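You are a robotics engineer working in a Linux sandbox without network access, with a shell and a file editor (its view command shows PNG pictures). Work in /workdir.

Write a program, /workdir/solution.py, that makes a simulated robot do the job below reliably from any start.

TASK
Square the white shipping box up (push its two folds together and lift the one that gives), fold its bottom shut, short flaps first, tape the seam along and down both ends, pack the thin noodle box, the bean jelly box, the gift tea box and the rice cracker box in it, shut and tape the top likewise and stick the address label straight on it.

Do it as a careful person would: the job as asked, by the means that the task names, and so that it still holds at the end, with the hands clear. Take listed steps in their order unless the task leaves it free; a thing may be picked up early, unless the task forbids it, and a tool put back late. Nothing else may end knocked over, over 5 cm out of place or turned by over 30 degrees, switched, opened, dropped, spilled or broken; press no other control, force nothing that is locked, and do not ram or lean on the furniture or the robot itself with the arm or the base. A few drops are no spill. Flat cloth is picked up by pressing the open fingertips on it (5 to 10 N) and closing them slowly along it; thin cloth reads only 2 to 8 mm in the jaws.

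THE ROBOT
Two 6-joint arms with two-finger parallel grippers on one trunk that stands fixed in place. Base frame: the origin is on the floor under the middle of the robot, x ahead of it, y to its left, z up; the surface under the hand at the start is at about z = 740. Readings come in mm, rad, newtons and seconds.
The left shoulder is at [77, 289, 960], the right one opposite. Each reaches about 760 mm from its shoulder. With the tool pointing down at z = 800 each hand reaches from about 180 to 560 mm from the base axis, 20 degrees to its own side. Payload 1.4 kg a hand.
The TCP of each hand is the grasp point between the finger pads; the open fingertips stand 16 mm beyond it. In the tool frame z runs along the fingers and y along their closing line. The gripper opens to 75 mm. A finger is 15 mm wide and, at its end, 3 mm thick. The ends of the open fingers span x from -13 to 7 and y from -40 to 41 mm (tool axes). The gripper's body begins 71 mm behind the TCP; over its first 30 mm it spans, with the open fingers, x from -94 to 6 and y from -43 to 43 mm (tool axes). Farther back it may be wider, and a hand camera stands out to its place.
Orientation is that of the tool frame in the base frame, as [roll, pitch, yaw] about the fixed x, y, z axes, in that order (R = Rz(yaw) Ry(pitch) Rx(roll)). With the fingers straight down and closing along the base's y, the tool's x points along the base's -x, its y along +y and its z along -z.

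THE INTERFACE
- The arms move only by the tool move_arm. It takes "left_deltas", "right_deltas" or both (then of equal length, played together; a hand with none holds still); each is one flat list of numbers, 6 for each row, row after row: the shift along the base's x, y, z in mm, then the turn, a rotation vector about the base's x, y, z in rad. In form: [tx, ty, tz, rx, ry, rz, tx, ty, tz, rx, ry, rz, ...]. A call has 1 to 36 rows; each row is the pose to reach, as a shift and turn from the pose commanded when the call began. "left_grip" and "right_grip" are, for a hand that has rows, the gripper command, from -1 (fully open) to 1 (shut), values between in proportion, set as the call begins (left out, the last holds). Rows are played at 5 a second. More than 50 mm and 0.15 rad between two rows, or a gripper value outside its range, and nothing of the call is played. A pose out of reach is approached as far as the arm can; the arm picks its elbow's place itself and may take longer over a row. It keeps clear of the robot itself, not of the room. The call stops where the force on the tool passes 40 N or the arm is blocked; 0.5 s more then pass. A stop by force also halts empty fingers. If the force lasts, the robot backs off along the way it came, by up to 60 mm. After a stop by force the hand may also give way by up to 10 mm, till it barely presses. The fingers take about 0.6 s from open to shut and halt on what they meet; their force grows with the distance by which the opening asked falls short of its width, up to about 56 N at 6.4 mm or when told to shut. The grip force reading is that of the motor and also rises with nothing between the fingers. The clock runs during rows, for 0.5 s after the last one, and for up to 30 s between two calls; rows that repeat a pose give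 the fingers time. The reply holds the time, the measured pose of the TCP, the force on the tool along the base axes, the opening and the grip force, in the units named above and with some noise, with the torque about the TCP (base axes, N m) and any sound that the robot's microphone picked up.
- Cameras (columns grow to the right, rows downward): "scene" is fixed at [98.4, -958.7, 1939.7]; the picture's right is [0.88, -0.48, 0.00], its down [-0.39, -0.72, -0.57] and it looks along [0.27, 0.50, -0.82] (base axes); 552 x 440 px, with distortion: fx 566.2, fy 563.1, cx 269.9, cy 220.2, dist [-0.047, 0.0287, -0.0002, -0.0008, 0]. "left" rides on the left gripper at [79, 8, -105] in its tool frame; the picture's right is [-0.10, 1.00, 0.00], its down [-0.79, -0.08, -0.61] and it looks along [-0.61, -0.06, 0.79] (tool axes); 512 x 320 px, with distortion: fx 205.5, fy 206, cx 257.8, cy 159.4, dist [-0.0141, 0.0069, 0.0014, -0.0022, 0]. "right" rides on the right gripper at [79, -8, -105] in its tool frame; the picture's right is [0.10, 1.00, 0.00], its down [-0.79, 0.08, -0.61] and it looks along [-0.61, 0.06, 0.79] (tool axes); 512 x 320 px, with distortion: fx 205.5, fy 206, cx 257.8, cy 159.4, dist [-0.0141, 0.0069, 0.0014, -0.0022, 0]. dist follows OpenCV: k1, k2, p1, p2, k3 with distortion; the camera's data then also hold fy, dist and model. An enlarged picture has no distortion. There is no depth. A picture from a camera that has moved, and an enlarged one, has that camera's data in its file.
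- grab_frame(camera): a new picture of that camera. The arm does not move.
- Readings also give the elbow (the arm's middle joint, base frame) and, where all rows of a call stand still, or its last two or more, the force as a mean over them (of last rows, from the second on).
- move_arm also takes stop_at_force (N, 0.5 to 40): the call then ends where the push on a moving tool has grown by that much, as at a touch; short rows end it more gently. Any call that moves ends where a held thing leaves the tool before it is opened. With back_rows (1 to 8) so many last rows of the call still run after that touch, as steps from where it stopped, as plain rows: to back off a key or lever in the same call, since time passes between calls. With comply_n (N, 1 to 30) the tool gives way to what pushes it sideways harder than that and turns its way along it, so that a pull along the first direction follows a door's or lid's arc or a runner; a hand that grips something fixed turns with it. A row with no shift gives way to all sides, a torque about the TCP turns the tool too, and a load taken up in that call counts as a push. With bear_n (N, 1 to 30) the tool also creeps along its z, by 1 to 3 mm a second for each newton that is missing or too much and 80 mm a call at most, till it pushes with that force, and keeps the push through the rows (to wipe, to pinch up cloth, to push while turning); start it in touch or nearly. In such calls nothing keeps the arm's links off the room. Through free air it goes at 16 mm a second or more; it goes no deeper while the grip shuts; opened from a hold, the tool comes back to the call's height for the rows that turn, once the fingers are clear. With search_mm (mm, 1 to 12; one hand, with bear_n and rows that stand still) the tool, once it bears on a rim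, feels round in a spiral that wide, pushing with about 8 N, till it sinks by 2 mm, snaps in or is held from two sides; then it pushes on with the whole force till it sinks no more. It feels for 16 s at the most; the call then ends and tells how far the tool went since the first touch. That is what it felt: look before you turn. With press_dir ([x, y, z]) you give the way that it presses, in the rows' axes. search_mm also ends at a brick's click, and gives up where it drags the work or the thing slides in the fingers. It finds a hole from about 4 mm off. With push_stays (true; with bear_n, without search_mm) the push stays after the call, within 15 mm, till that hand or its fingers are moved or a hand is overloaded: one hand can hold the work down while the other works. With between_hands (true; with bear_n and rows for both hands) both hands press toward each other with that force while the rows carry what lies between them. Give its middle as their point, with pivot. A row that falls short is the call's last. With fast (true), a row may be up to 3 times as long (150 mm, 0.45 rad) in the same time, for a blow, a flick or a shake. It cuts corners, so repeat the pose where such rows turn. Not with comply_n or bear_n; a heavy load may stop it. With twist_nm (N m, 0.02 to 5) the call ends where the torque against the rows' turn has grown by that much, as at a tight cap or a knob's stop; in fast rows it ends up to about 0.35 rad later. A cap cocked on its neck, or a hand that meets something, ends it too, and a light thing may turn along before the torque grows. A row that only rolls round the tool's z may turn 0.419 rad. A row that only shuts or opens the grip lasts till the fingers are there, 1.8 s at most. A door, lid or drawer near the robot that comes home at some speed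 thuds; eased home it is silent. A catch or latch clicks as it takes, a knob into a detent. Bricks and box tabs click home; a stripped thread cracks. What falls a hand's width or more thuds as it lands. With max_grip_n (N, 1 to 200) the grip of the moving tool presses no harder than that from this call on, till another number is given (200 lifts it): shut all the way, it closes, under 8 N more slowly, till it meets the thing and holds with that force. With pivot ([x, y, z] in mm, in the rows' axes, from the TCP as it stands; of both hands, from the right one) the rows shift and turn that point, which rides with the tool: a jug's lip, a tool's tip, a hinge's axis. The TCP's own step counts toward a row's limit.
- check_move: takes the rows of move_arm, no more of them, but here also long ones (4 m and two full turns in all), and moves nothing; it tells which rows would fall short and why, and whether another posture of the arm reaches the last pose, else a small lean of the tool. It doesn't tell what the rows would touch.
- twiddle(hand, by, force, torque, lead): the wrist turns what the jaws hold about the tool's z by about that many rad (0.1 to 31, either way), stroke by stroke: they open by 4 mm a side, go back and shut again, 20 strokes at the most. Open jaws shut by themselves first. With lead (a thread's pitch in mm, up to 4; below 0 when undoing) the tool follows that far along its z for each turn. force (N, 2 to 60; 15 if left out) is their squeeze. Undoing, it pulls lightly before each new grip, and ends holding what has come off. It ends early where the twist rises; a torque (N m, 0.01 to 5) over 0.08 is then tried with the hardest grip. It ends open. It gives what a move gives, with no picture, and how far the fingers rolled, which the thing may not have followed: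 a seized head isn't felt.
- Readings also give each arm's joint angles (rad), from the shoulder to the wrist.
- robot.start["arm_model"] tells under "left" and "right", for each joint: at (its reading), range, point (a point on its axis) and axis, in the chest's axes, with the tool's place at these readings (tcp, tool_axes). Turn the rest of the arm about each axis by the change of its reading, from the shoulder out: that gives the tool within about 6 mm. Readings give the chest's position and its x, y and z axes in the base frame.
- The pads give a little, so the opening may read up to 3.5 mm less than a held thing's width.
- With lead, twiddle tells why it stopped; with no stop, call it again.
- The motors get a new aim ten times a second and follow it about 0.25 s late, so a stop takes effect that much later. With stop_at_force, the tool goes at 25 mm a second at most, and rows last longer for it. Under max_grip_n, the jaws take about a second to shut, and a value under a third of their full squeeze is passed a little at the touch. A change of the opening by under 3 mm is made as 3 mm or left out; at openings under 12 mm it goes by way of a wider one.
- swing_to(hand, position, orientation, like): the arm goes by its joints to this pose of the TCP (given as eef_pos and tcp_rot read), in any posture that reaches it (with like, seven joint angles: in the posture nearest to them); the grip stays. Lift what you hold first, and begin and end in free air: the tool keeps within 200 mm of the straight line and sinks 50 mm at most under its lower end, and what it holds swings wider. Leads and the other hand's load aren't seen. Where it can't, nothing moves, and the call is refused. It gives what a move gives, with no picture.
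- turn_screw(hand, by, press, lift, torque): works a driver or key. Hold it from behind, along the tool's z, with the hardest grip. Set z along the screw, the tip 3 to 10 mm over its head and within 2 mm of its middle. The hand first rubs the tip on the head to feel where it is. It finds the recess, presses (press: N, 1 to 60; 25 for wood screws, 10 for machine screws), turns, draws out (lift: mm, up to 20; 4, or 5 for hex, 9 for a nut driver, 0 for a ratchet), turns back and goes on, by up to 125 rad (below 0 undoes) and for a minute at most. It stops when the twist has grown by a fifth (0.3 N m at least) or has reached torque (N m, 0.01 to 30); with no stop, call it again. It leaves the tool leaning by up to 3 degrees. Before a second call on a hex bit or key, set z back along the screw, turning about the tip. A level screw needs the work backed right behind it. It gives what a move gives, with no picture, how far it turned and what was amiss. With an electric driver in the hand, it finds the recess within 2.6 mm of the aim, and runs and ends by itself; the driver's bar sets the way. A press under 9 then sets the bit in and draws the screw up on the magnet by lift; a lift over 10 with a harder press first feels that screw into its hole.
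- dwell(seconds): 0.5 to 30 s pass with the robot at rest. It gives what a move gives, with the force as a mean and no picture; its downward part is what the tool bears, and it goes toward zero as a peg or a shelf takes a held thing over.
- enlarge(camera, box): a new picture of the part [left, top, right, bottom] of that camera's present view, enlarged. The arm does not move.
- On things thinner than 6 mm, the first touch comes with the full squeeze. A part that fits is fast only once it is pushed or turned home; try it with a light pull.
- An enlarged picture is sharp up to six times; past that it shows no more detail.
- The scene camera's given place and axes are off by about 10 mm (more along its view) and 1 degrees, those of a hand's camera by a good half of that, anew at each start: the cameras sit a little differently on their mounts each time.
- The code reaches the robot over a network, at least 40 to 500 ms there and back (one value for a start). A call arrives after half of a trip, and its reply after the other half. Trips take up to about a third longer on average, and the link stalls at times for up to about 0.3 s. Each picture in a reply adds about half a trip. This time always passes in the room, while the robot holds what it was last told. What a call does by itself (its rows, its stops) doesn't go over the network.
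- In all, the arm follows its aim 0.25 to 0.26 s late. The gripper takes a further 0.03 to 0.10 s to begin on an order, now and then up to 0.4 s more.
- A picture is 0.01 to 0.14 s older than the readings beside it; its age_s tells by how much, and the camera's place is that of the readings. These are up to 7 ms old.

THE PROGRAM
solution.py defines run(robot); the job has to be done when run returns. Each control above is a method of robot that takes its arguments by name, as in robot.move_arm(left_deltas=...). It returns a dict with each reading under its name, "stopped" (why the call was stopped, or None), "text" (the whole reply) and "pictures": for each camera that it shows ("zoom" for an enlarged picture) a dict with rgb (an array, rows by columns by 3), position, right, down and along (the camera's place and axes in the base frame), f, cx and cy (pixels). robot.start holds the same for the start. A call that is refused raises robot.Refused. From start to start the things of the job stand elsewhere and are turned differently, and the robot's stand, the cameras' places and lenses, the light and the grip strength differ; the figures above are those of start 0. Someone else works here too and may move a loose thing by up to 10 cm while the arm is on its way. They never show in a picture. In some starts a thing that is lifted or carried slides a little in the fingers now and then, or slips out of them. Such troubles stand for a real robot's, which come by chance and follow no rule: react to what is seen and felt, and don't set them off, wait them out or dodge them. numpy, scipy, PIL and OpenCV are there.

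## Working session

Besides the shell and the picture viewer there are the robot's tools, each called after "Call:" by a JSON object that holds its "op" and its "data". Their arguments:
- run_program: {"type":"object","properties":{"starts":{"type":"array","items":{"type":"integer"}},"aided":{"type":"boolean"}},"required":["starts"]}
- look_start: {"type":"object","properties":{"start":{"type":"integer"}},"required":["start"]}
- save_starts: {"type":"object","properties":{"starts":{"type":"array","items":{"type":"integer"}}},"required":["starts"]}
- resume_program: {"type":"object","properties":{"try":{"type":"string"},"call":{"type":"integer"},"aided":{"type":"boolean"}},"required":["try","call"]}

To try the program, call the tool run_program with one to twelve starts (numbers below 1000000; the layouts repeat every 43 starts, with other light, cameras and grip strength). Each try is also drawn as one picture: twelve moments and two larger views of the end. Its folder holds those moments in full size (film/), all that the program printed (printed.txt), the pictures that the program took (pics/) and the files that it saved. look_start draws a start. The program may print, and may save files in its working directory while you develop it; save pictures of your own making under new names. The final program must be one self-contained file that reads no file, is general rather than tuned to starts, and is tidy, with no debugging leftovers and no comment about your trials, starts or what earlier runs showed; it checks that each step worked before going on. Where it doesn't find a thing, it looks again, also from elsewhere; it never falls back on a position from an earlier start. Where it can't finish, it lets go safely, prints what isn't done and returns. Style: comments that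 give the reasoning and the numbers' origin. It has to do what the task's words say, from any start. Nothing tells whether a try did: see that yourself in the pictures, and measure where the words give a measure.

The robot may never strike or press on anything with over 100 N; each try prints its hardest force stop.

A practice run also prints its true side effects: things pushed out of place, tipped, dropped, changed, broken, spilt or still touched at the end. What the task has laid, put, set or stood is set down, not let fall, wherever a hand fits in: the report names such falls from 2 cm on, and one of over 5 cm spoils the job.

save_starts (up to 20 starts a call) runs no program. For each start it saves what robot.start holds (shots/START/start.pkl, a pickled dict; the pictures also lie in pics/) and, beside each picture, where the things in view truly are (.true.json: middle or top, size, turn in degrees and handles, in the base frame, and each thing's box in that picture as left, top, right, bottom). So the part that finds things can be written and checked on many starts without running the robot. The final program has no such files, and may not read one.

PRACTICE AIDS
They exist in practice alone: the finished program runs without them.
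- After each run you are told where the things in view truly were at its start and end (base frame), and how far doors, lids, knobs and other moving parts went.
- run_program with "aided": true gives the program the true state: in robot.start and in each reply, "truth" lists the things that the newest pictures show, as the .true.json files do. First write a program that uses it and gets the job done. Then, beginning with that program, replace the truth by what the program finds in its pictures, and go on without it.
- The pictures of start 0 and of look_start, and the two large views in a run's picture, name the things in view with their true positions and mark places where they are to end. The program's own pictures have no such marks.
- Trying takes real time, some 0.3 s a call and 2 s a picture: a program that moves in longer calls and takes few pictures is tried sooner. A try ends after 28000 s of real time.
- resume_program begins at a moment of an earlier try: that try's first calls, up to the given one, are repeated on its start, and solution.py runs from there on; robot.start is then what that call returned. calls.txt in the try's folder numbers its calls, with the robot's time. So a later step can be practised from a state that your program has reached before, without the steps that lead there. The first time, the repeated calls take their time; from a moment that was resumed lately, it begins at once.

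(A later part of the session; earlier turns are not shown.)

```bash
cd /workdir; ls runs | tail -15; cat runs/097_start114/log.txt | tail -80
```

```text
094_start90
095_start90
096_start90
097_start106
097_start107
097_start108
097_start110
097_start111
097_start114
097_start115
097_start134
097_start147
097_start152
097_start155
097_start159
   ang  backB=28 backW=90 frontB=24 frontT=-2 leftB=84 leftW=90 rightB=84 rightT=-0 rightW=90 ('box', [359.0, -239.0, 876.0], -83.0, 89)
[417 1084s] box
   ang  backB=12 backW=90 frontB=24 frontT=0 leftB=84 rightB=84 rightT=-0 rightW=90 ('box', [367.0, -237.0, 876.0], -86.0, 90)
[420 1084s]    find the carton (array([ 446., -233.,  -87.,    0.]), 142, 292, 37)
[423 1102s] box
   ang  backB=12 backW=90 frontB=24 frontT=0 leftB=84 rightB=84 rightT=-0 rightW=90 ('box', [324.0, -231.0, 876.0], -91.0, 90)
[426 1102s]    find the carton (array([ 403.8, -232.3,  -91.3,    0. ]), 130, 292, 30)
[431 1122s] long flap 1 2.7 [12.3  4.3  5.2]
[432 1124s] bent [12.2  8.3 13.4]
   ang  backB=26 backW=90 frontB=24 frontT=1 leftB=84 leftW=90 rightB=84 rightT=-0 rightW=90 ('box', [347.0, -230.0, 878.0], -86.0, 88)
[439 1142s] box
   ang  backB=10 backW=90 frontB=24 frontT=1 leftB=84 rightB=84 rightT=-0 rightW=90 ('box', [366.0, -232.0, 876.0], -85.0, 90)
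[442 1142s]    find the carton (array([ 445.5, -226. ,  -85.8,    0. ]), 153, 292, 41)
[445 1160s] box
   ang  backB=10 backW=90 frontB=24 frontT=1 leftB=84 rightB=84 rightT=-0 rightW=90 ('box', [324.0, -230.0, 876.0], -91.0, 90)
[448 1160s]    find the carton (array([ 403.7, -232.5,  -91.5,    0. ]), 134, 292, 30)
[453 1184s] long flap 1 3.1 [15.9  4.8  4.1]
[454 1186s] bent [17.2  6.8 10.4]
   ang  backB=28 backW=90 frontB=24 frontT=-2 leftB=84 leftW=90 rightB=85 rightT=-0 rightW=90 ('box', [359.0, -241.0, 876.0], -82.0, 89)
[461 1204s] box
   ang  backB=10 backW=90 frontB=24 frontT=0 leftB=84 rightB=84 rightT=-0 rightW=90 ('box', [368.0, -239.0, 876.0], -86.0, 90)
[464 1204s]    find the carton (array([ 446.7, -236.1,  -87.1,    0. ]), 139, 292, 35)
[467 1223s] box
   ang  backB=10 backW=90 frontB=24 frontT=0 leftB=84 rightB=84 rightT=-0 rightW=90 ('box', [325.0, -231.0, 876.0], -91.0, 90)
[470 1223s]    find the carton (array([ 403.8, -232.4,  -91.3,    0. ]), 129, 292, 29)
[475 1246s] long flap 1 2.7 [10.4  4.1  4.9]
[476 1249s] bent [10.3  6.6  9.9]
   ang  backB=28 backW=90 frontB=24 frontT=0 leftB=84 leftW=90 rightB=85 rightT=0 rightW=90 ('box', [345.0, -230.0, 877.0], -86.0, 88)
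FAILED Trouble('the long flaps do not fold over the short ones') attempt:435 <lambda>:420 fold_flaps:165
[483 1266s] end
   ang  backB=10 backW=90 frontB=24 frontT=1 leftB=84 rightB=84 rightT=-0 rightW=90 ('box', [366.0, -234.0, 876.0], -86.0, 90)
[486 1269s] box
   ang  backB=10 backW=90 frontB=24 frontT=1 leftB=84 rightB=84 rightT=-0 rightW=90 ('box', [366.0, -234.0, 876.0], -86.0, 90)
[489 1269s]    find the carton (array([ 444.4, -228.6,  -86.2,    0. ]), 144, 292, 38)
[492 1287s] box
   ang  backB=10 backW=90 frontB=24 frontT=1 leftB=84 rightB=84 rightT=-0 rightW=90 ('box', [324.0, -230.0, 876.0], -91.0, 90)
[495 1287s]    find the carton (array([ 403.1, -232.4,  -91.3,    0. ]), 131, 292, 32)
[500 1310s] long flap 1 2.9 [15.6  4.3  6.6]
[501 1313s] bent [17.1  5.8 12.3]
   ang  backB=27 backW=90 frontB=24 frontT=-2 leftB=84 leftW=90 rightB=84 rightT=-0 rightW=90 ('box', [358.0, -241.0, 876.0], -82.0, 89)
[508 1331s] box
   ang  backB=11 backW=90 frontB=24 frontT=0 leftB=84 rightB=84 rightT=-0 rightW=90 ('box', [366.0, -240.0, 876.0], -86.0, 90)
[511 1331s]    find the carton (array([ 445.1, -234.8,  -86.5,    0. ]), 138, 292, 35)
[514 1349s] box
   ang  backB=11 backW=90 frontB=24 frontT=0 leftB=84 rightB=84 rightT=-0 rightW=90 ('box', [325.0, -231.0, 876.0], -91.0, 90)
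[517 1349s]    find the carton (array([ 403.3, -232.3,  -91.2,    0. ]), 120, 292, 21)
[522 1375s] long flap 1 2.9 [15.1  3.2  5.6]
[523 1378s] bent [17.   5.9 11.6]
   ang  backB=26 backW=90 frontB=24 frontT=-2 leftB=84 leftW=90 rightB=84 rightT=-0 rightW=90 ('box', [359.0, -242.0, 876.0], -81.0, 89)
[530 1396s] box
   ang  backB=10 backW=90 frontB=24 frontT=0 leftB=84 rightB=84 rightT=-0 rightW=90 ('box', [369.0, -241.0, 876.0], -86.0, 90)
[533 1396s]    find the carton (array([ 447.7, -235.1,  -86.4,    0. ]), 141, 292, 37)
[536 1418s] box
   ang  backB=10 backW=90 frontB=24 frontT=0 leftB=84 rightB=84 rightT=-0 rightW=90 ('box', [324.0, -232.0, 876.0], -91.0, 90)
[539 1418s]    find the carton (array([ 403.3, -233.8,  -91.3,    0. ]), 129, 292, 28)
[544 1439s] long flap 1 3.1 [15.8  3.6  7. ]
[545 1441s] bent [15.7  5.6 12.3]
   ang  backB=27 backW=90 frontB=24 frontT=-2 leftB=84 leftW=90 rightB=84 rightT=-0 rightW=90 ('box', [358.0, -240.0, 876.0], -82.0, 89)
[552 1459s] box
   ang  backB=10 backW=90 frontB=24 frontT=0 leftB=84 rightB=84 rightT=-0 rightW=90 ('box', [368.0, -239.0, 876.0], -86.0, 90)
[555 1459s]    find the carton (array([ 446.4, -234.3,  -86.7,    0. ]), 146, 292, 39)
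[558 1477s] box
   ang  backB=10 backW=90 frontB=24 frontT=0 leftB=84 rightB=84 rightT=-0 rightW=90 ('box', [324.0, -230.0, 876.0], -91.0, 90)
[561 1477s]    find the carton (array([ 403. , -232. ,  -91.5,    0. ]), 134, 292, 32)
[566 1500s] long flap 1 2.9 [15.7  5.   4.6]
[567 1503s] bent [10.3  3.2 15.6]
   ang  backB=26 backW=90 frontB=24 frontT=-2 leftB=84 leftW=90 rightB=84 rightT=-0 rightW=90 ('box', [348.0, -237.0, 878.0], -85.0, 87)
[574 1520s] box
   ang  backB=10 backW=90 frontB=24 frontT=-0 leftB=84 rightB=84 rightT=-0 rightW=90 ('box', [365.0, -232.0, 876.0], -86.0, 90)
[577 1520s]    find the carton (array([ 443.3, -226.1,  -86.2,    0. ]), 148, 292, 41)
[580 1538s] box
   ang  backB=10 backW=90 frontB=24 frontT=0 leftB=84 rightB=84 rightT=-0 rightW=90 ('box', [324.0, -231.0, 876.0], -91.0, 90)
[583 1538s]    find the carton (array([ 403. , -233.6,  -91.4,    0. ]), 128, 292, 30)
[588 1561s] long flap 1 2.7 [10.   2.7  4.3]
[589 1564s] bent [12.1  8.1 10.5]
   ang  backB=27 backW=90 frontB=24 frontT=1 leftB=84 leftW=90 rightB=84 rightT=-0 rightW=90 ('box', [346.0, -233.0, 878.0], -86.0, 88)
FAILED Trouble('the long flaps do not fold over the short ones') attempt:435 <lambda>:420 fold_flaps:165
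[596 1581s] end
   ang  backB=10 backW=90 frontB=24 frontT=0 leftB=84 rightB=84 rightT=-0 rightW=90 ('box', [365.0, -237.0, 876.0], -85.0, 90)
GAVE UP
```

```bash
cd /workdir; wc -l src/*.py; cat src/steps2.py
```

```text
   394 src/core.py
   439 src/steps1.py
   332 src/steps2.py
   458 src/steps3.py
   209 src/survey.py
   370 src/vision.py
  2202 total
from steps1 import *


class Flaps:
    """Poses of the hands at the flaps of the upright carton; the top of `box` is where the flaps lie when shut."""

    def __init__(self, box):
        self.box, self.u, self.v = box, box.u, box.v
        self.low_left = tool(-Z + 1.54 * box.u + 0.14 * box.v, -Z)      # leaning 57 degrees, for the left arm's reach

    def upright(self, lean):
        return turn(self.u, lean) @ tool(-Z, -self.v)

    def short(self, h, angle, push=0.0, off=0.0, up=0.0):
        """A hand at its short flap: the left one with shut fingers, the right one with the outer of its open fingers.

        From 45 degrees on the tips slide toward the crease, so that their friction holds the light carton down."""
        out = SIDE[h] * self.u
        along, normal = cosd(angle) * Z - sind(angle) * out, cosd(angle) * out + sind(angle) * Z
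        tip = self.box.at(0, -14, up - 5.5) + LONG / 2 * out + np.interp(angle, [45, 90], [70, 62]) * along + (off + 2) * normal
        if h == 'left':
            return (*by_tip(tip + 4 * normal, self.low_left), -push * normal)
        return (*by_tip(tip - 37.5 * out, self.upright(np.interp(angle, [0, 90], [20, 10]))), -push * normal)

    def bridge(self, up, push=0.0, along=0.0):
        """The open right hand in the middle, one finger on each short flap."""
        return (*by_tip(self.box.at(along, -14, up - 3.5), self.upright(10 + max(0, up) / 8)), -push * Z)

    def slanted(self, lean, out):
        return turn(self.u, out) @ tool(-sind(lean) * self.u - cosd(lean) * Z, Z)

    def long_held(self, side, angle, back=0.0, down=0.0):
        """The left hand holding a long flap (side -1: the near one) by its left end."""
        fold = turn(side * self.u, angle)
        R = fold @ tool(sind(82) * self.u - cosd(82) * Z, -Z)
        return self.box.at(0, side * 87, -2) + fold @ (66 * Z - 103 * self.u) - back * R[:, 2], R, -down * Z

    def on_near(self, up, push, across):
        return (*by_tip(self.box.at(50, across, 2.5 + up), self.slanted(25, 25)), -push * Z)

    def on_both(self, up, push=0.0, across=0.0, along=-78.0, angle=90.0):
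        """The left hand, half open, one finger on either side of the seam; it pushes square to a far flap at this angle."""
        lean = 55 + 9 * cosd(angle)                                     # flatter where it is high, for the arm's reach
        return (*by_tip(self.box.at(along, across, 4.5 + up), tool(sind(lean) * self.u - cosd(lean) * Z, -Z)),
                -push * (cosd(angle) * self.v + sind(angle) * Z))

    def on_far(self, angle, push, off=0.0):
        """As on_both, the far finger 68 mm from the crease of the far flap."""
        return self.on_both(68 * cosd(angle) + off * sind(angle), push, 68 * (1 - sind(angle)) + off * cosd(angle), -78 - 12 * cosd(angle), angle)


class Closing(Opening):
    # ------------------------------------------------------------ folding

    def straighten(self, state, place):
        """Sets the carton square on its place, held by two adjoining flaps: sheared by 7 degrees, it would buckle under the folding."""
        def gripping(h, lean, pose, shear, off=0.0, up=0.0):
            box = Block(pose, state.size + up * Z)
            if h == 'left':
                return box.at(-65 - 87 * sind(shear), -87 * cosd(shear), off - 16), tool(sind(lean) * box.u - cosd(lean) * Z, -Z)
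            return box.at(LONG / 2, 0, off - 22), turn(Z, -shear) @ Flaps(box).upright(lean)

        def way(h, shear):
            here, there = (self.box.pose, self.shear), (place, shear)
            leaning = lambda lean: [gripping(h, lean, *w) for w in ((*here, 60), here, (*here, 0, 4), (*there, 0, 4), there)]
            leans = (52, 60, 42, 32, 68) if h == 'left' else (30, 20, 10, 40)
            return leaning(*self.choose(h, lambda lean: leaning(lean)[1:], [(lean,) for lean in leans], 0.05))

        for slack in (1, 1.2, 1.4, 1.7, 2):
            self.find_box(state)
            miss = np.abs(np.r_[self.box.pose - place, self.shear])
            if (miss < slack * vec(12, 12, 4, 2.5)).all():
                return
            ways = {h: way(h, -1) for h in HANDS}
            if miss[2] > 20 or self.room('left', ways['left'][1:]) < -0.03:         # the right hand alone brings it near first
                ways = {'right': way('right', self.shear)}
            self.swing(**{h: self.in_reach(h, w[0]) for h, w in ways.items()}, grip={h: -0.2 for h in ways})
            self.move(**{h: w[1] for h, w in ways.items()}, speed=60)
            self.move(**{h: w[1] for h, w in ways.items()}, hold=4, grip={h: 1 for h in ways}, max_grip_n=200)
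            self.note('straighten', *map(self.gap, ways))  #dev
            if min(map(self.gap, ways)) > 1.5:                          # each has its flap
                self.move(**{h: w[2:] for h, w in ways.items()}, speed=50, spin=0.2)
                self.box = Block(place, state.size)
            self.move(**{h: self.goal(h) for h in ways}, hold=3, grip={h: 0 for h in ways})
            self.move(**{h: self.in_reach(h, raised(self.goal(h), 60)) for h in ways})
            self.rest()
        raise Trouble('the carton does not stay square on its place')

    def fold_short_flaps(self):
        """A flap needs about 4 N, far more than the carton's friction bears, so both are folded at once and alike."""
        at = Flaps(self.box)
        both = lambda *ways: {h: [at.short(h, *w) for w in ways] for h in HANDS}
        self.swing(left=at.short('left', 0, 0, 70)[:2], right=at.short('right', 0, 0, 110, 35)[:2], grip={'left': 1, 'right': -1})
        self.move(**both((0, 0, 25, 35), (0, 0, 15)))
        self.settle(**{h: at.short(h, 0, 0, 15) for h in HANDS}, within=2, tries=1)
        self.move(**both((0,), (8, 2), (25, 2.7)), speed=40)
        self.move(**both((45, 3.3), (65, 4)), speed=50)
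        self.move(**both((80, 4.5), (94, 4.5)), speed=50)
        push = 4.5
        while push < 9 and self.tip('left')[2] > at.box.at(0)[2] - 1:   # the right finger has to pass over this flap
            push += 0.7
            self.move(left=at.short('left', 94, push))
        # The empty carton follows the sliding finger by about 9 mm, the packed one stays. Sunk 20 mm, the fingers' wedges
        # still hold both flaps if they are 10 mm off the middle; each further try aims a little differently.
        middle = (-9 if self.goods else 0) + next(self.aims)
        self.move(right=at.bridge(2, 3, middle - 4), speed=40)
        self.move(right=at.bridge(-20, 5, middle), speed=40)
        self.move(left=[at.short('left', 70, 0, 5), at.short('left', 40, 0, 60)], speed=80)
        self.note('bridge', push, self.tip('right') - at.box.at(0), look='left')  #dev

    def press_near_flap(self, at):
        self.swing(right=at.on_near(100, 0, -70)[:2], grip={'right': 1})
        self.move(right=[at.on_near(*w) for w in ((75, 0, -62), (55, 2, -52), (25, 5, -42), (0, 11, -38))], speed=50)

    def bend_long_flap(self):
        """Gripped and turned about its crease, the flap does not push the carton away. Returns False if it is missed or jams.

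        It jams on short flaps that stand up by 6 degrees, so the right hand holds them down: itself, or with the near flap."""
        at, side = Flaps(self.box), self.upright[0]
        self.move(left=at.long_held(side, 0, 70), grip={'left': -0.2})
        if side > 0:
            self.press_near_flap(at)
        self.move(left=at.long_held(side, 0), speed=60)
        self.grip('left', 1, max_grip_n=200)
        self.note('long flap', side, self.gap('left'), self.pose('left')[0] - self.goal('left')[0])  #dev
        bends = self.gap('left') > 1.5
        if bends:
            self.move(left=[at.long_held(side, a, 0, 3) for a in (10, 22, 35)], spin=0.4)
            self.note('bent', self.pose('left')[0] - self.goal('left')[0], truth=True)  #dev
            bends = (self.pose('left')[0] - self.goal('left')[0])[2] < 8           # a jammed flap holds the hand up
        if bends:
            self.upright.pop(0)
        else:
            self.move(left=[at.long_held(side, a) for a in (20, 0)])
            self.grip('left', 0)
            self.move(left=at.long_held(side, 0, 70))
        self.move(right=[at.bridge(0), at.bridge(120)] if side < 0 else [at.on_near(0, 0, -38), at.on_near(100, 0, -65)], speed=100)
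        self.rest('right')
        if bends:
            self.move(left=[at.long_held(side, a, 0, 3) for a in (50, 64, 75)], spin=0.4)
            self.move(left=[at.long_held(side, a, 0, 1) for a in (60, 42)])
            self.grip('left', 0)
            self.move(left=at.long_held(side, 42, 70))
        return bends

    def square_up(self, state):
        self.straighten(state, self.station)
        self.aims = cycle((0, 5, -5))
        self.upright = [-1, 1]                                          # the long flaps that are still to be bent

    def fold_flaps(self, shut):
        """Folds the short flaps of the standing carton in, and the long ones half over them."""
        for _ in range(5):
            if self.box.size[2] > shut.size[2]:
                self.box = Block(self.box.pose, shut.size)
            else:
                self.spin(shut, -90)
            if -1 in self.upright:
                self.fold_short_flaps()
            while self.upright and self.bend_long_flap():
                pass
            self.rest()
            if not self.upright:
                return
        raise Trouble('the long flaps do not fold over the short ones')

    def lid_is_flat(self, at):
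        """Whether the pressing left hand has sunk as far as the shut flaps let it, and stays on the seam."""
        miss = self.tip('left') - at.box.at(0)
        self.note('pressed', miss @ at.v, miss[2])  #dev
        return miss[2] < 0.5 and abs(miss @ at.v) < 11

    def press_flaps(self):
        """Presses the half-bent long flaps flat. The left hand stays on them. Returns False, the hands at rest, if they do not lie flat."""
        at = Flaps(self.box)
        self.swing(left=self.in_reach('left', at.on_both(105, 0, 45, -90, 30)), grip={'left': 0})
        self.press_near_flap(at)
        self.move(left=[at.on_far(*w) for w in ((28, 0, 12), (36, 1), (50, 3), (64, 4.5), (77, 6), (90, 10))], speed=50)
        across = 0.0
        for _ in range(3):                                              # the far flap's slope pushes the soft arm aside
            miss = (self.tip('left') - at.box.at(0)) @ at.v
            if abs(miss) < 4:
                break
            across -= miss
            self.move(left=at.on_both(0, 10, across), speed=40)
        self.move(left=at.on_both(0, 20, across / 2), right=at.on_near(0, 0, -38))
        self.move(right=at.on_near(90, 0, -60))
        self.rest('right')
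        if self.lid_is_flat(at):
            return True
        self.move(left=[at.on_both(0), at.on_far(60, 0), at.on_far(36, 0, 25)], speed=60)
        self.rest('left')
        return False

    def hold_flaps(self, taped):
        """Puts the left hand on the seam, where it also keeps the carton from sliding under the gun."""
        if not taped:
            return self.press_flaps()
        at = Flaps(self.box)
        self.swing(left=self.in_reach('left', at.on_both(55)), grip={'left': 0})
        self.move(left=[at.on_both(0), at.on_both(0, 20)], speed=80)
        return True

    # ------------------------------------------------------------ taping

    def fetch_gun(self):
        for _ in range(4):
            if self.room('right', [TAPING.lying(self.gun)]) < 0:
                self.shift_gun([self.parking])
            if self.take_gun(TAPING):
                self.arm['right'].works_at = TAPING.in_tool(TAPING.ROLLER)
                self.move(right=self.above('right', TAPING.lying(self.gun), 175), speed=80)
                return
        raise Trouble('the tape gun cannot be picked up')

    def park_gun(self):
        self.bring_gun(TAPING, self.parking)
        self.rest('right')

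    def stroke(self):
        """Lays tape from about 50 mm down the right end over the top, to 25 mm short of the left end, and cuts it."""
        box, at = self.box, Flaps(self.box)
        u, end = box.u, -95
        gun = lambda along, up, lean, push=0 * Z: TAPING.rolling(box.at(along, 0, up), u, lean, push)
        self.swing(right=gun(190, -30, 25)[:2])
        self.note('gun up', truth=True, look='right')  #dev
        low = -52 if box.size[2] > 150 else -47                         # on the shut carton, clear of the bottom's tape
        self.move(right=gun(150, low, 25), speed=60)
        self.settle(right=gun(150, low, 25)[:2])
        self.move(right=gun(134, low, 25), speed=30)
        # 6.5 N make the tape stick, 9 N would tip the carton; the roller goes wide round the corner so as not to catch it.
        self.move(right=[gun(134, low, 25, -6.5 * u), gun(134, -5, 25, -6.5 * u), gun(134, 8, 25, -4 * u), gun(132, 22, 25, -1 * u)], speed=25)
        self.move(right=[gun(118, 22, 15), gun(108, 17, 10), gun(105, 14, 5, -5 * Z), gun(20, 12, 0, -7 * Z)], speed=35)
        self.move(left=[at.on_both(0), at.on_both(35), at.on_both(50, along=-220)])
        self.rest('left')
        self.move(right=gun(end, 12, 0, -7 * Z), speed=40)
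        self.move(right=[gun(end, 12, lean, -6 * Z) for lean in (15, 25, 32, 38)], spin=0.25, hold=2)     # tipping it cuts the tape
        self.move(right=[gun(end, 12, 35), gun(end, 60, 20), gun(220, 60, 15)], speed=120)

    def turn_by(self, by):
        """Turns the carton and slides it to the station, pinched between the fingertips by two opposite walls.

        The left hand's wall has to face between 55 and 152 degrees, or the arms cross; so the turn may fall short of `by`."""
        box = self.box
        n = max((box.u, box.v, -box.u, -box.v), key=lambda d: d @ turn(Z, 107 if by < 0 else 80) @ X)
        by = max(by, 55 - heading(n))
        half = LONG / 2 + 2 if abs(n @ box.u) > 0.9 else WIDE / 2 + 4
        # The tips' friction turns the empty carton. The packed one takes about 0.45 N m, so they also push toward the leading corners.
        pinch, lever = (6, 0) if self.goods else (9, np.clip(-by / 8, -1, 1) * half / 5)
        shift = Block(self.station, box.size).c - box.c

        def at(h, lean, s, off=0.0, up=0.0, push=0.0):
            out = turn(Z, s * by) @ n * -SIDE[h]
            p = box.at(0, 0, -22) + s * shift + half * out + lever * cross(out, Z)
            p, R = against(p, out, self.outward(h, p, lean, None if h == 'left' else -out), box.at(0)[2])
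            return p + off * out + up * Z, R, -push * out

        def way(h, lean):
            return ([at(h, lean, 0, 18, 50), at(h, lean, 0, 18), at(h, lean, 0, -3)] + [at(h, lean, s, push=pinch) for s in np.linspace(0, 1, 7)]
                    + [at(h, lean, 1), at(h, lean, 1, 18), at(h, lean, 1, 18, 50)])

        ways = {h: way(h, *self.choose(h, lambda lean: way(h, lean), [(lean,) for lean in leans]))
                for h, leans in (('left', (40, 50, 60, 70)), ('right', (0, 10, 20, 30, 40)))}
        self.swing(**{h: w[0][:2] for h, w in ways.items()}, grip={'left': 1, 'right': 1})
        self.move(**{h: w[1:] for h, w in ways.items()}, speed=70)
        self.rest()
        self.box = Block((*self.station[:2], box.yaw + by), box.size)

    def spin(self, state, yaw, further=0, slack=1.0):
        """Brings the carton to the station at this yaw, clockwise unless it is just past it, and by `further` degrees more."""
        self.box = Block((*self.box.pose[:2], yaw + further + wrap(self.box.yaw - yaw - 60, 180) + 60), state.size)
        for attempt in range(8):
            self.find_box(state, WALLS[state])
            by, allowed = yaw - self.box.yaw, slack * (1 + attempt / 6)
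            if abs(by) < 4.5 * allowed and np.linalg.norm(self.box.pose[:2] - self.station[:2]) < 14 * allowed:
                return
            self.turn_by(by)
        raise Trouble('the carton does not turn as it should')

    def taped(self):
        """Where the hands at rest see tape: down the right end, on the right and left halves of the seam, and down the left end."""
        box, views = self.box, self.look()

        def brown(places, normal):
            points = np.array([[box.at(along, across, up) for across in (-13, 13)] for along, up in places])
            samples = [view.sample(BROWN, points) for view in views if (view.place - points[0, 0]) @ normal > 20]
            strongest = np.fmax.reduce(np.concatenate(samples + [np.full((len(places), 1), np.nan)], 1), 1)
            self.note('   brown', np.round(strongest, 2).tolist())  #dev
            return not (strongest < 0.15).any()                         # what is hidden counts for nothing

        ends = [brown([(side * 123.5, up) for up in (-12, -28)], side * box.u) for side in (1, -1)]
        halves = [brown([(side * along, 0) for along in range(0, 111, 18)], Z) for side in (1, -1)]
        return ends[0], halves[0], halves[1], ends[1]

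    def tape(self, state):
        """The gun reaches only the right end, so the seam gets two overlapping strips, with a half turn between them."""
        self.shift_gun([self.parking])
        further = 0
        for _ in range(8):
            self.spin(state, -90, further)
            right_end, right, left, left_end = self.taped()
            self.note('strip', right_end, right, left, left_end, truth=True)  #dev
            self.save(f'strip{state.size[2]:.0f}_{self.calls}')  #dev
            further = 180 * (right_end and right)
            if further and left and left_end:
                return
            if not further and self.hold_flaps(left):
                self.fetch_gun()
                self.stroke()
                self.park_gun()
        raise Trouble('the tape does not stick all along the seam')

    # ------------------------------------------------------------ turning over

    def stand_up(self):
        """From the tube to standing on its top flaps, the bottom flaps up."""
        for attempt in range(6):
            if self.find_box(TUBE, STANDING) is STANDING:
                return
            if self.shear > 7 + attempt:                                # the fingertips would slide on its leaning ends
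                self.square_again()
            else:
                self.tumble((-33, 35), 193, 168, -50, 9 + 0.5 * self.shear)
        raise Trouble('the carton does not stand up')

    def turn_over(self):
        for _ in range(6):
            state = self.find_box(BOTTOM_UP, LYING, OPEN)
            if state is OPEN:
                return
            self.tumble(*(((-60, 117), 200, 148, 15) if state is BOTTOM_UP else ((3, 40), 113, 92, -48)))
        raise Trouble('the carton does not tip over')
```

```bash
cd /workdir; head -90 runs/097_start114/log.txt; ls runs/097_start114 | head -50; grep -a checkpoint runs/097_start114/printed.txt | head
```

```text
== 0 finding the things
[53 109s]    find the tape gun (array([ 413. , -543.2,    9.8,    0. ]), 101, 153, 55)
[53 109s]    find the label (array([519.3,  98.3,  -0.5,   0. ]), 118, 176, 65)
[53 109s]    find the thin noodle box (array([514.3, 310.4, 109.7,   0. ]), 129, 194, 68)
[53 109s]    find the bean jelly box (array([428.3, 125.7,  96.9,   0. ]), 120, 147, 67)
[53 109s]    find the gift tea box (array([322.8, 159.2,   9.2,   0. ]), 129, 167, 76)
[53 109s]    find the rice cracker box (array([306.3, 273.4, 139.9,   0. ]), 93, 154, 47)
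## checkpoint s0 call 53 t 109.1
== 1 making room
[53 109s] shift gun [ 413.  -543.2    9.8] [ 291.7 -702.5    3. ] [ 0.  0. -1.] -1.0 0
[55 132s]    find the tape gun (array([ 413.6, -543.1,    9.9,    0. ]), 36, 40, 24)
[58 135s]    last look [ 0.2 -0.4  0.4] 19 38 [-0.2 -0.3  0.4] 2
[69 153s]    find the tape gun (array([ 293.5, -703.1,    3.4,    0. ]), 33, 40, 21)
[69 153s] gun lies [ 293.5 -703.1    3.4]
   ang  rightB=-0 ('box', [390.0, -115.0, 742.0], -90.0, 0)
      true gun ([303, -706, 769], 4, 0) expected  gap 63.2
## checkpoint s1 call 71 t 156.9
== 2 squaring the box
[74 159s]    find the flat carton (array([ 381.9, -114.2,  -90.3,    0. ]), 213, 220, 145)
[74 159s]    follow thin noodle box (array([511.6, 306.5, 112.7]), (140, 48, 28), 45, 81, 16)
[74 159s]    follow bean jelly box (array([426.6, 123.5,  97.1]), (130, 40, 30), 90, 100, 34)
[74 159s]    follow gift tea box (array([321.5, 158.7,   9.2]), (100, 52, 40), 53, 68, 31)
[74 159s]    follow rice cracker box (array([304.3, 298.5, 136.3]), (90, 54, 40), 31, 46, 12)
[74 159s]    MOVED [('rice cracker box', array([306.3, 273.4, 139.9]), array([304.3, 298.5, 136.3]))]
[74 159s] flat [ 381.9 -114.2  -90.3] [ 400. -235.  -90.]
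   ang  backB=0 backT=0 backW=178 rightB=-0 rightT=-0 rightW=2 ('box', [390.0, -115.0, 742.0], -90.0, 0)
[75 159s] two 1 175 [ 400. -320.  -90.]
[81 177s]    find the flat carton (array([ 401. , -215.7,  -90.3,    0. ]), 206, 211, 136)
[81 177s]    follow thin noodle box (array([513.6, 306.9, 111.3]), (140, 48, 28), 48, 82, 19)
[81 177s]    follow bean jelly box (array([427.7, 123.2,  97. ]), (130, 40, 30), 97, 100, 40)
[81 177s]    follow gift tea box (array([322.6, 158.5,   8.4]), (100, 52, 40), 58, 70, 36)
[81 177s]    follow rice cracker box (array([302.9, 568.4, 182.6]), (90, 54, 40), 29, 46, 11)
[81 177s]    MOVED [('rice cracker box', array([304.3, 298.5, 136.3]), array([302.9, 568.4, 182.6]))]
[81 177s] flat [ 401.  -215.7  -90.3] [ 400. -235.  -90.]
   ang  backB=0 backT=0 backW=178 rightB=-0 rightT=-0 rightW=2 ('box', [409.0, -215.0, 742.0], -90.0, 0)
[82 177s] two 1 175 [ 400. -320.  -90.]
[88 195s]    find the flat carton (array([ 399.7, -225.7,  -89.5,    0. ]), 184, 211, 115)
[88 195s]    follow thin noodle box (array([513.6, 307.1, 111.1]), (140, 48, 28), 51, 82, 21)
[88 195s]    follow bean jelly box (array([427.9, 123.2,  97. ]), (130, 40, 30), 98, 100, 41)
[88 195s]    follow gift tea box (array([322.6, 158.5,   8.4]), (100, 52, 40), 58, 70, 36)
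[88 195s]    follow rice cracker box (array([305.3, 270. , 130.6]), (90, 54, 40), 29, 46, 10)
[88 195s]    MOVED [('rice cracker box', array([302.9, 568.4, 182.6]), array([305.3, 270. , 130.6]))]
[88 195s] flat [ 399.7 -225.7  -89.5] [ 400. -235.  -90.]
   ang  backB=0 backT=0 backW=178 frontB=0 rightB=-0 rightT=-0 rightW=2 ('box', [409.0, -226.0, 742.0], -89.0, 0)
[94 207s] crease 749.96 1 0.06
[98 219s] span 402.25 15.61
   ang  backB=0 backT=0 backW=146 leftB=0 leftT=0 leftW=34 rightB=-0 rightT=-0 rightW=34 ('box', [409.0, -234.0, 742.0], -89.0, 0)
[104 240s] over
   ang  backB=0 backT=0 backW=45 frontB=0 frontT=0 leftW=135 rightB=-0 rightT=-0 rightW=135 ('box', [409.0, -234.0, 742.0], -89.0, 0)
## checkpoint s2 call 108 t 249.8
== 3 standing it up
[108 250s] box
   ang  backB=0 backT=0 backW=87 frontB=0 rightB=-0 rightT=-0 rightW=93 ('box', [409.0, -234.0, 742.0], -89.0, 0)
[111 250s]    find the carton (array([ 399.6, -234.9,  -90.2,   -2.8]), 206, 432, 34)
[116 268s] pinch
   ang  backB=0 backW=88 frontB=0 frontT=0 leftB=0 leftT=1 leftW=92 rightB=-0 rightT=-0 rightW=92
      true box [ 409.5 -230.5  829. ] -89.3
[118 273s] top
   ang  backW=86 frontB=0 frontT=0 leftB=0 leftT=1 leftW=94 rightB=-0 rightT=-0 rightW=94 ('box', [319.0, -232.0, 894.0], -94.0, 95)
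      true box [ 405.5 -231.5  886. ] -93.5
[123 283s] box
   ang  backB=-0 backT=1 backW=86 frontB=0 frontT=0 rightB=-0 rightT=-0 rightW=94 ('box', [323.0, -232.0, 876.0], -94.0, 90)
[126 283s]    find the carton (array([ 401.4, -232.5,  -93.8,   -4.3]), 223, 431, 66)
## checkpoint s3 call 126 t 282.9
== 4 setting it straight
[126 283s] box
   ang  backB=-0 backT=1 backW=86 frontB=0 frontT=0 rightB=-0 rightT=-0 rightW=94 ('box', [323.0, -232.0, 876.0], -94.0, 90)
[129 283s]    find the carton (array([ 401.4, -232.3,  -93.8,   -4.4]), 221, 431, 66)
[132 296s] straighten 2.5 2.7
[136 306s] box
   ang  backB=-0 backT=1 backW=88 frontB=-0 frontT=0 rightB=0 rightT=-0 rightW=92 ('box', [322.0, -236.0, 876.0], -90.0, 90)
[139 306s]    find the carton (array([ 400.8, -233.8,  -90.6,   -1.9]), 232, 431, 74)
## checkpoint s4 call 139 t 305.5
== 5 folding the bottom shut
[148 327s] bridge 4.5 [-17.4   1.3 -26.8]
[152 333s] long flap -1 2.7 [-2.8  1.2  0.5]
[153 336s] bent [-2.8 -0.8  4.1]
   ang  backB=-2 backW=88 frontB=28 frontT=0 leftB=80 leftW=92 rightB=109 rightT=-0 rightW=92 ('box', [321.0, -221.0, 878.0], -92.0, 90)
[165 366s] long flap 1 0.0 [-0.7  1.4  1.4]
[171 383s] box
   ang  backB=-0 backW=89 frontB=28 frontT=-1 leftB=83 rightB=87 rightT=-0 rightW=91 ('box', [367.0, -252.0, 876.0], -88.0, 90)
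[174 383s]    find the carton (array([ 444.7, -250.2,  -88.8,    0. ]), 124, 292, 19)
[177 407s] box
   ang  backB=-0 backW=89 frontB=28 frontT=-0 leftB=83 rightB=87 rightT=-0 rightW=91 ('box', [324.0, -231.0, 876.0], -92.0, 90)
[180 407s]    find the carton (array([ 403.2, -233.2,  -92. ,    0. ]), 129, 292, 29)
[185 429s] long flap 1 0.0 [1.4 1.2 5.3]
[191 446s] box
   ang  backB=1 backW=89 frontB=28 frontT=-1 leftB=83 rightB=87 rightT=-0 rightW=91 ('box', [370.0, -258.0, 876.0], -90.0, 90)
[194 446s]    find the carton (array([ 447.9, -258.1,  -90.2,    0. ]), 135, 292, 32)
[197 470s] box
calls.txt
film
film.png
log.txt
moves.txt
pics
printed.txt
s0.ck
s1.ck
s2.ck
s3.ck
s4.ck
shot000.pkl
shot001.pkl
shot002.pkl
shot003.pkl
shot004.pkl
shot005.pkl
shot006.pkl
shot007.pkl
shot008.pkl
shot009.pkl
shot010.pkl
shot011.pkl
shot012.pkl
shot013.pkl
shot014.pkl
shot015.pkl
shot016.pkl
shot017.pkl
shot018.pkl
shot019.pkl
shot020.pkl
shot021.pkl
shot022.pkl
shot023.pkl
shot024.pkl
shot025.pkl
shot026.pkl
shot027.pkl
shot028.pkl
shot029.pkl
shot030.pkl
shot031.pkl
shot032.pkl
shot033.pkl
shot034.pkl
shot035.pkl
shot036.pkl
shot037.pkl
```

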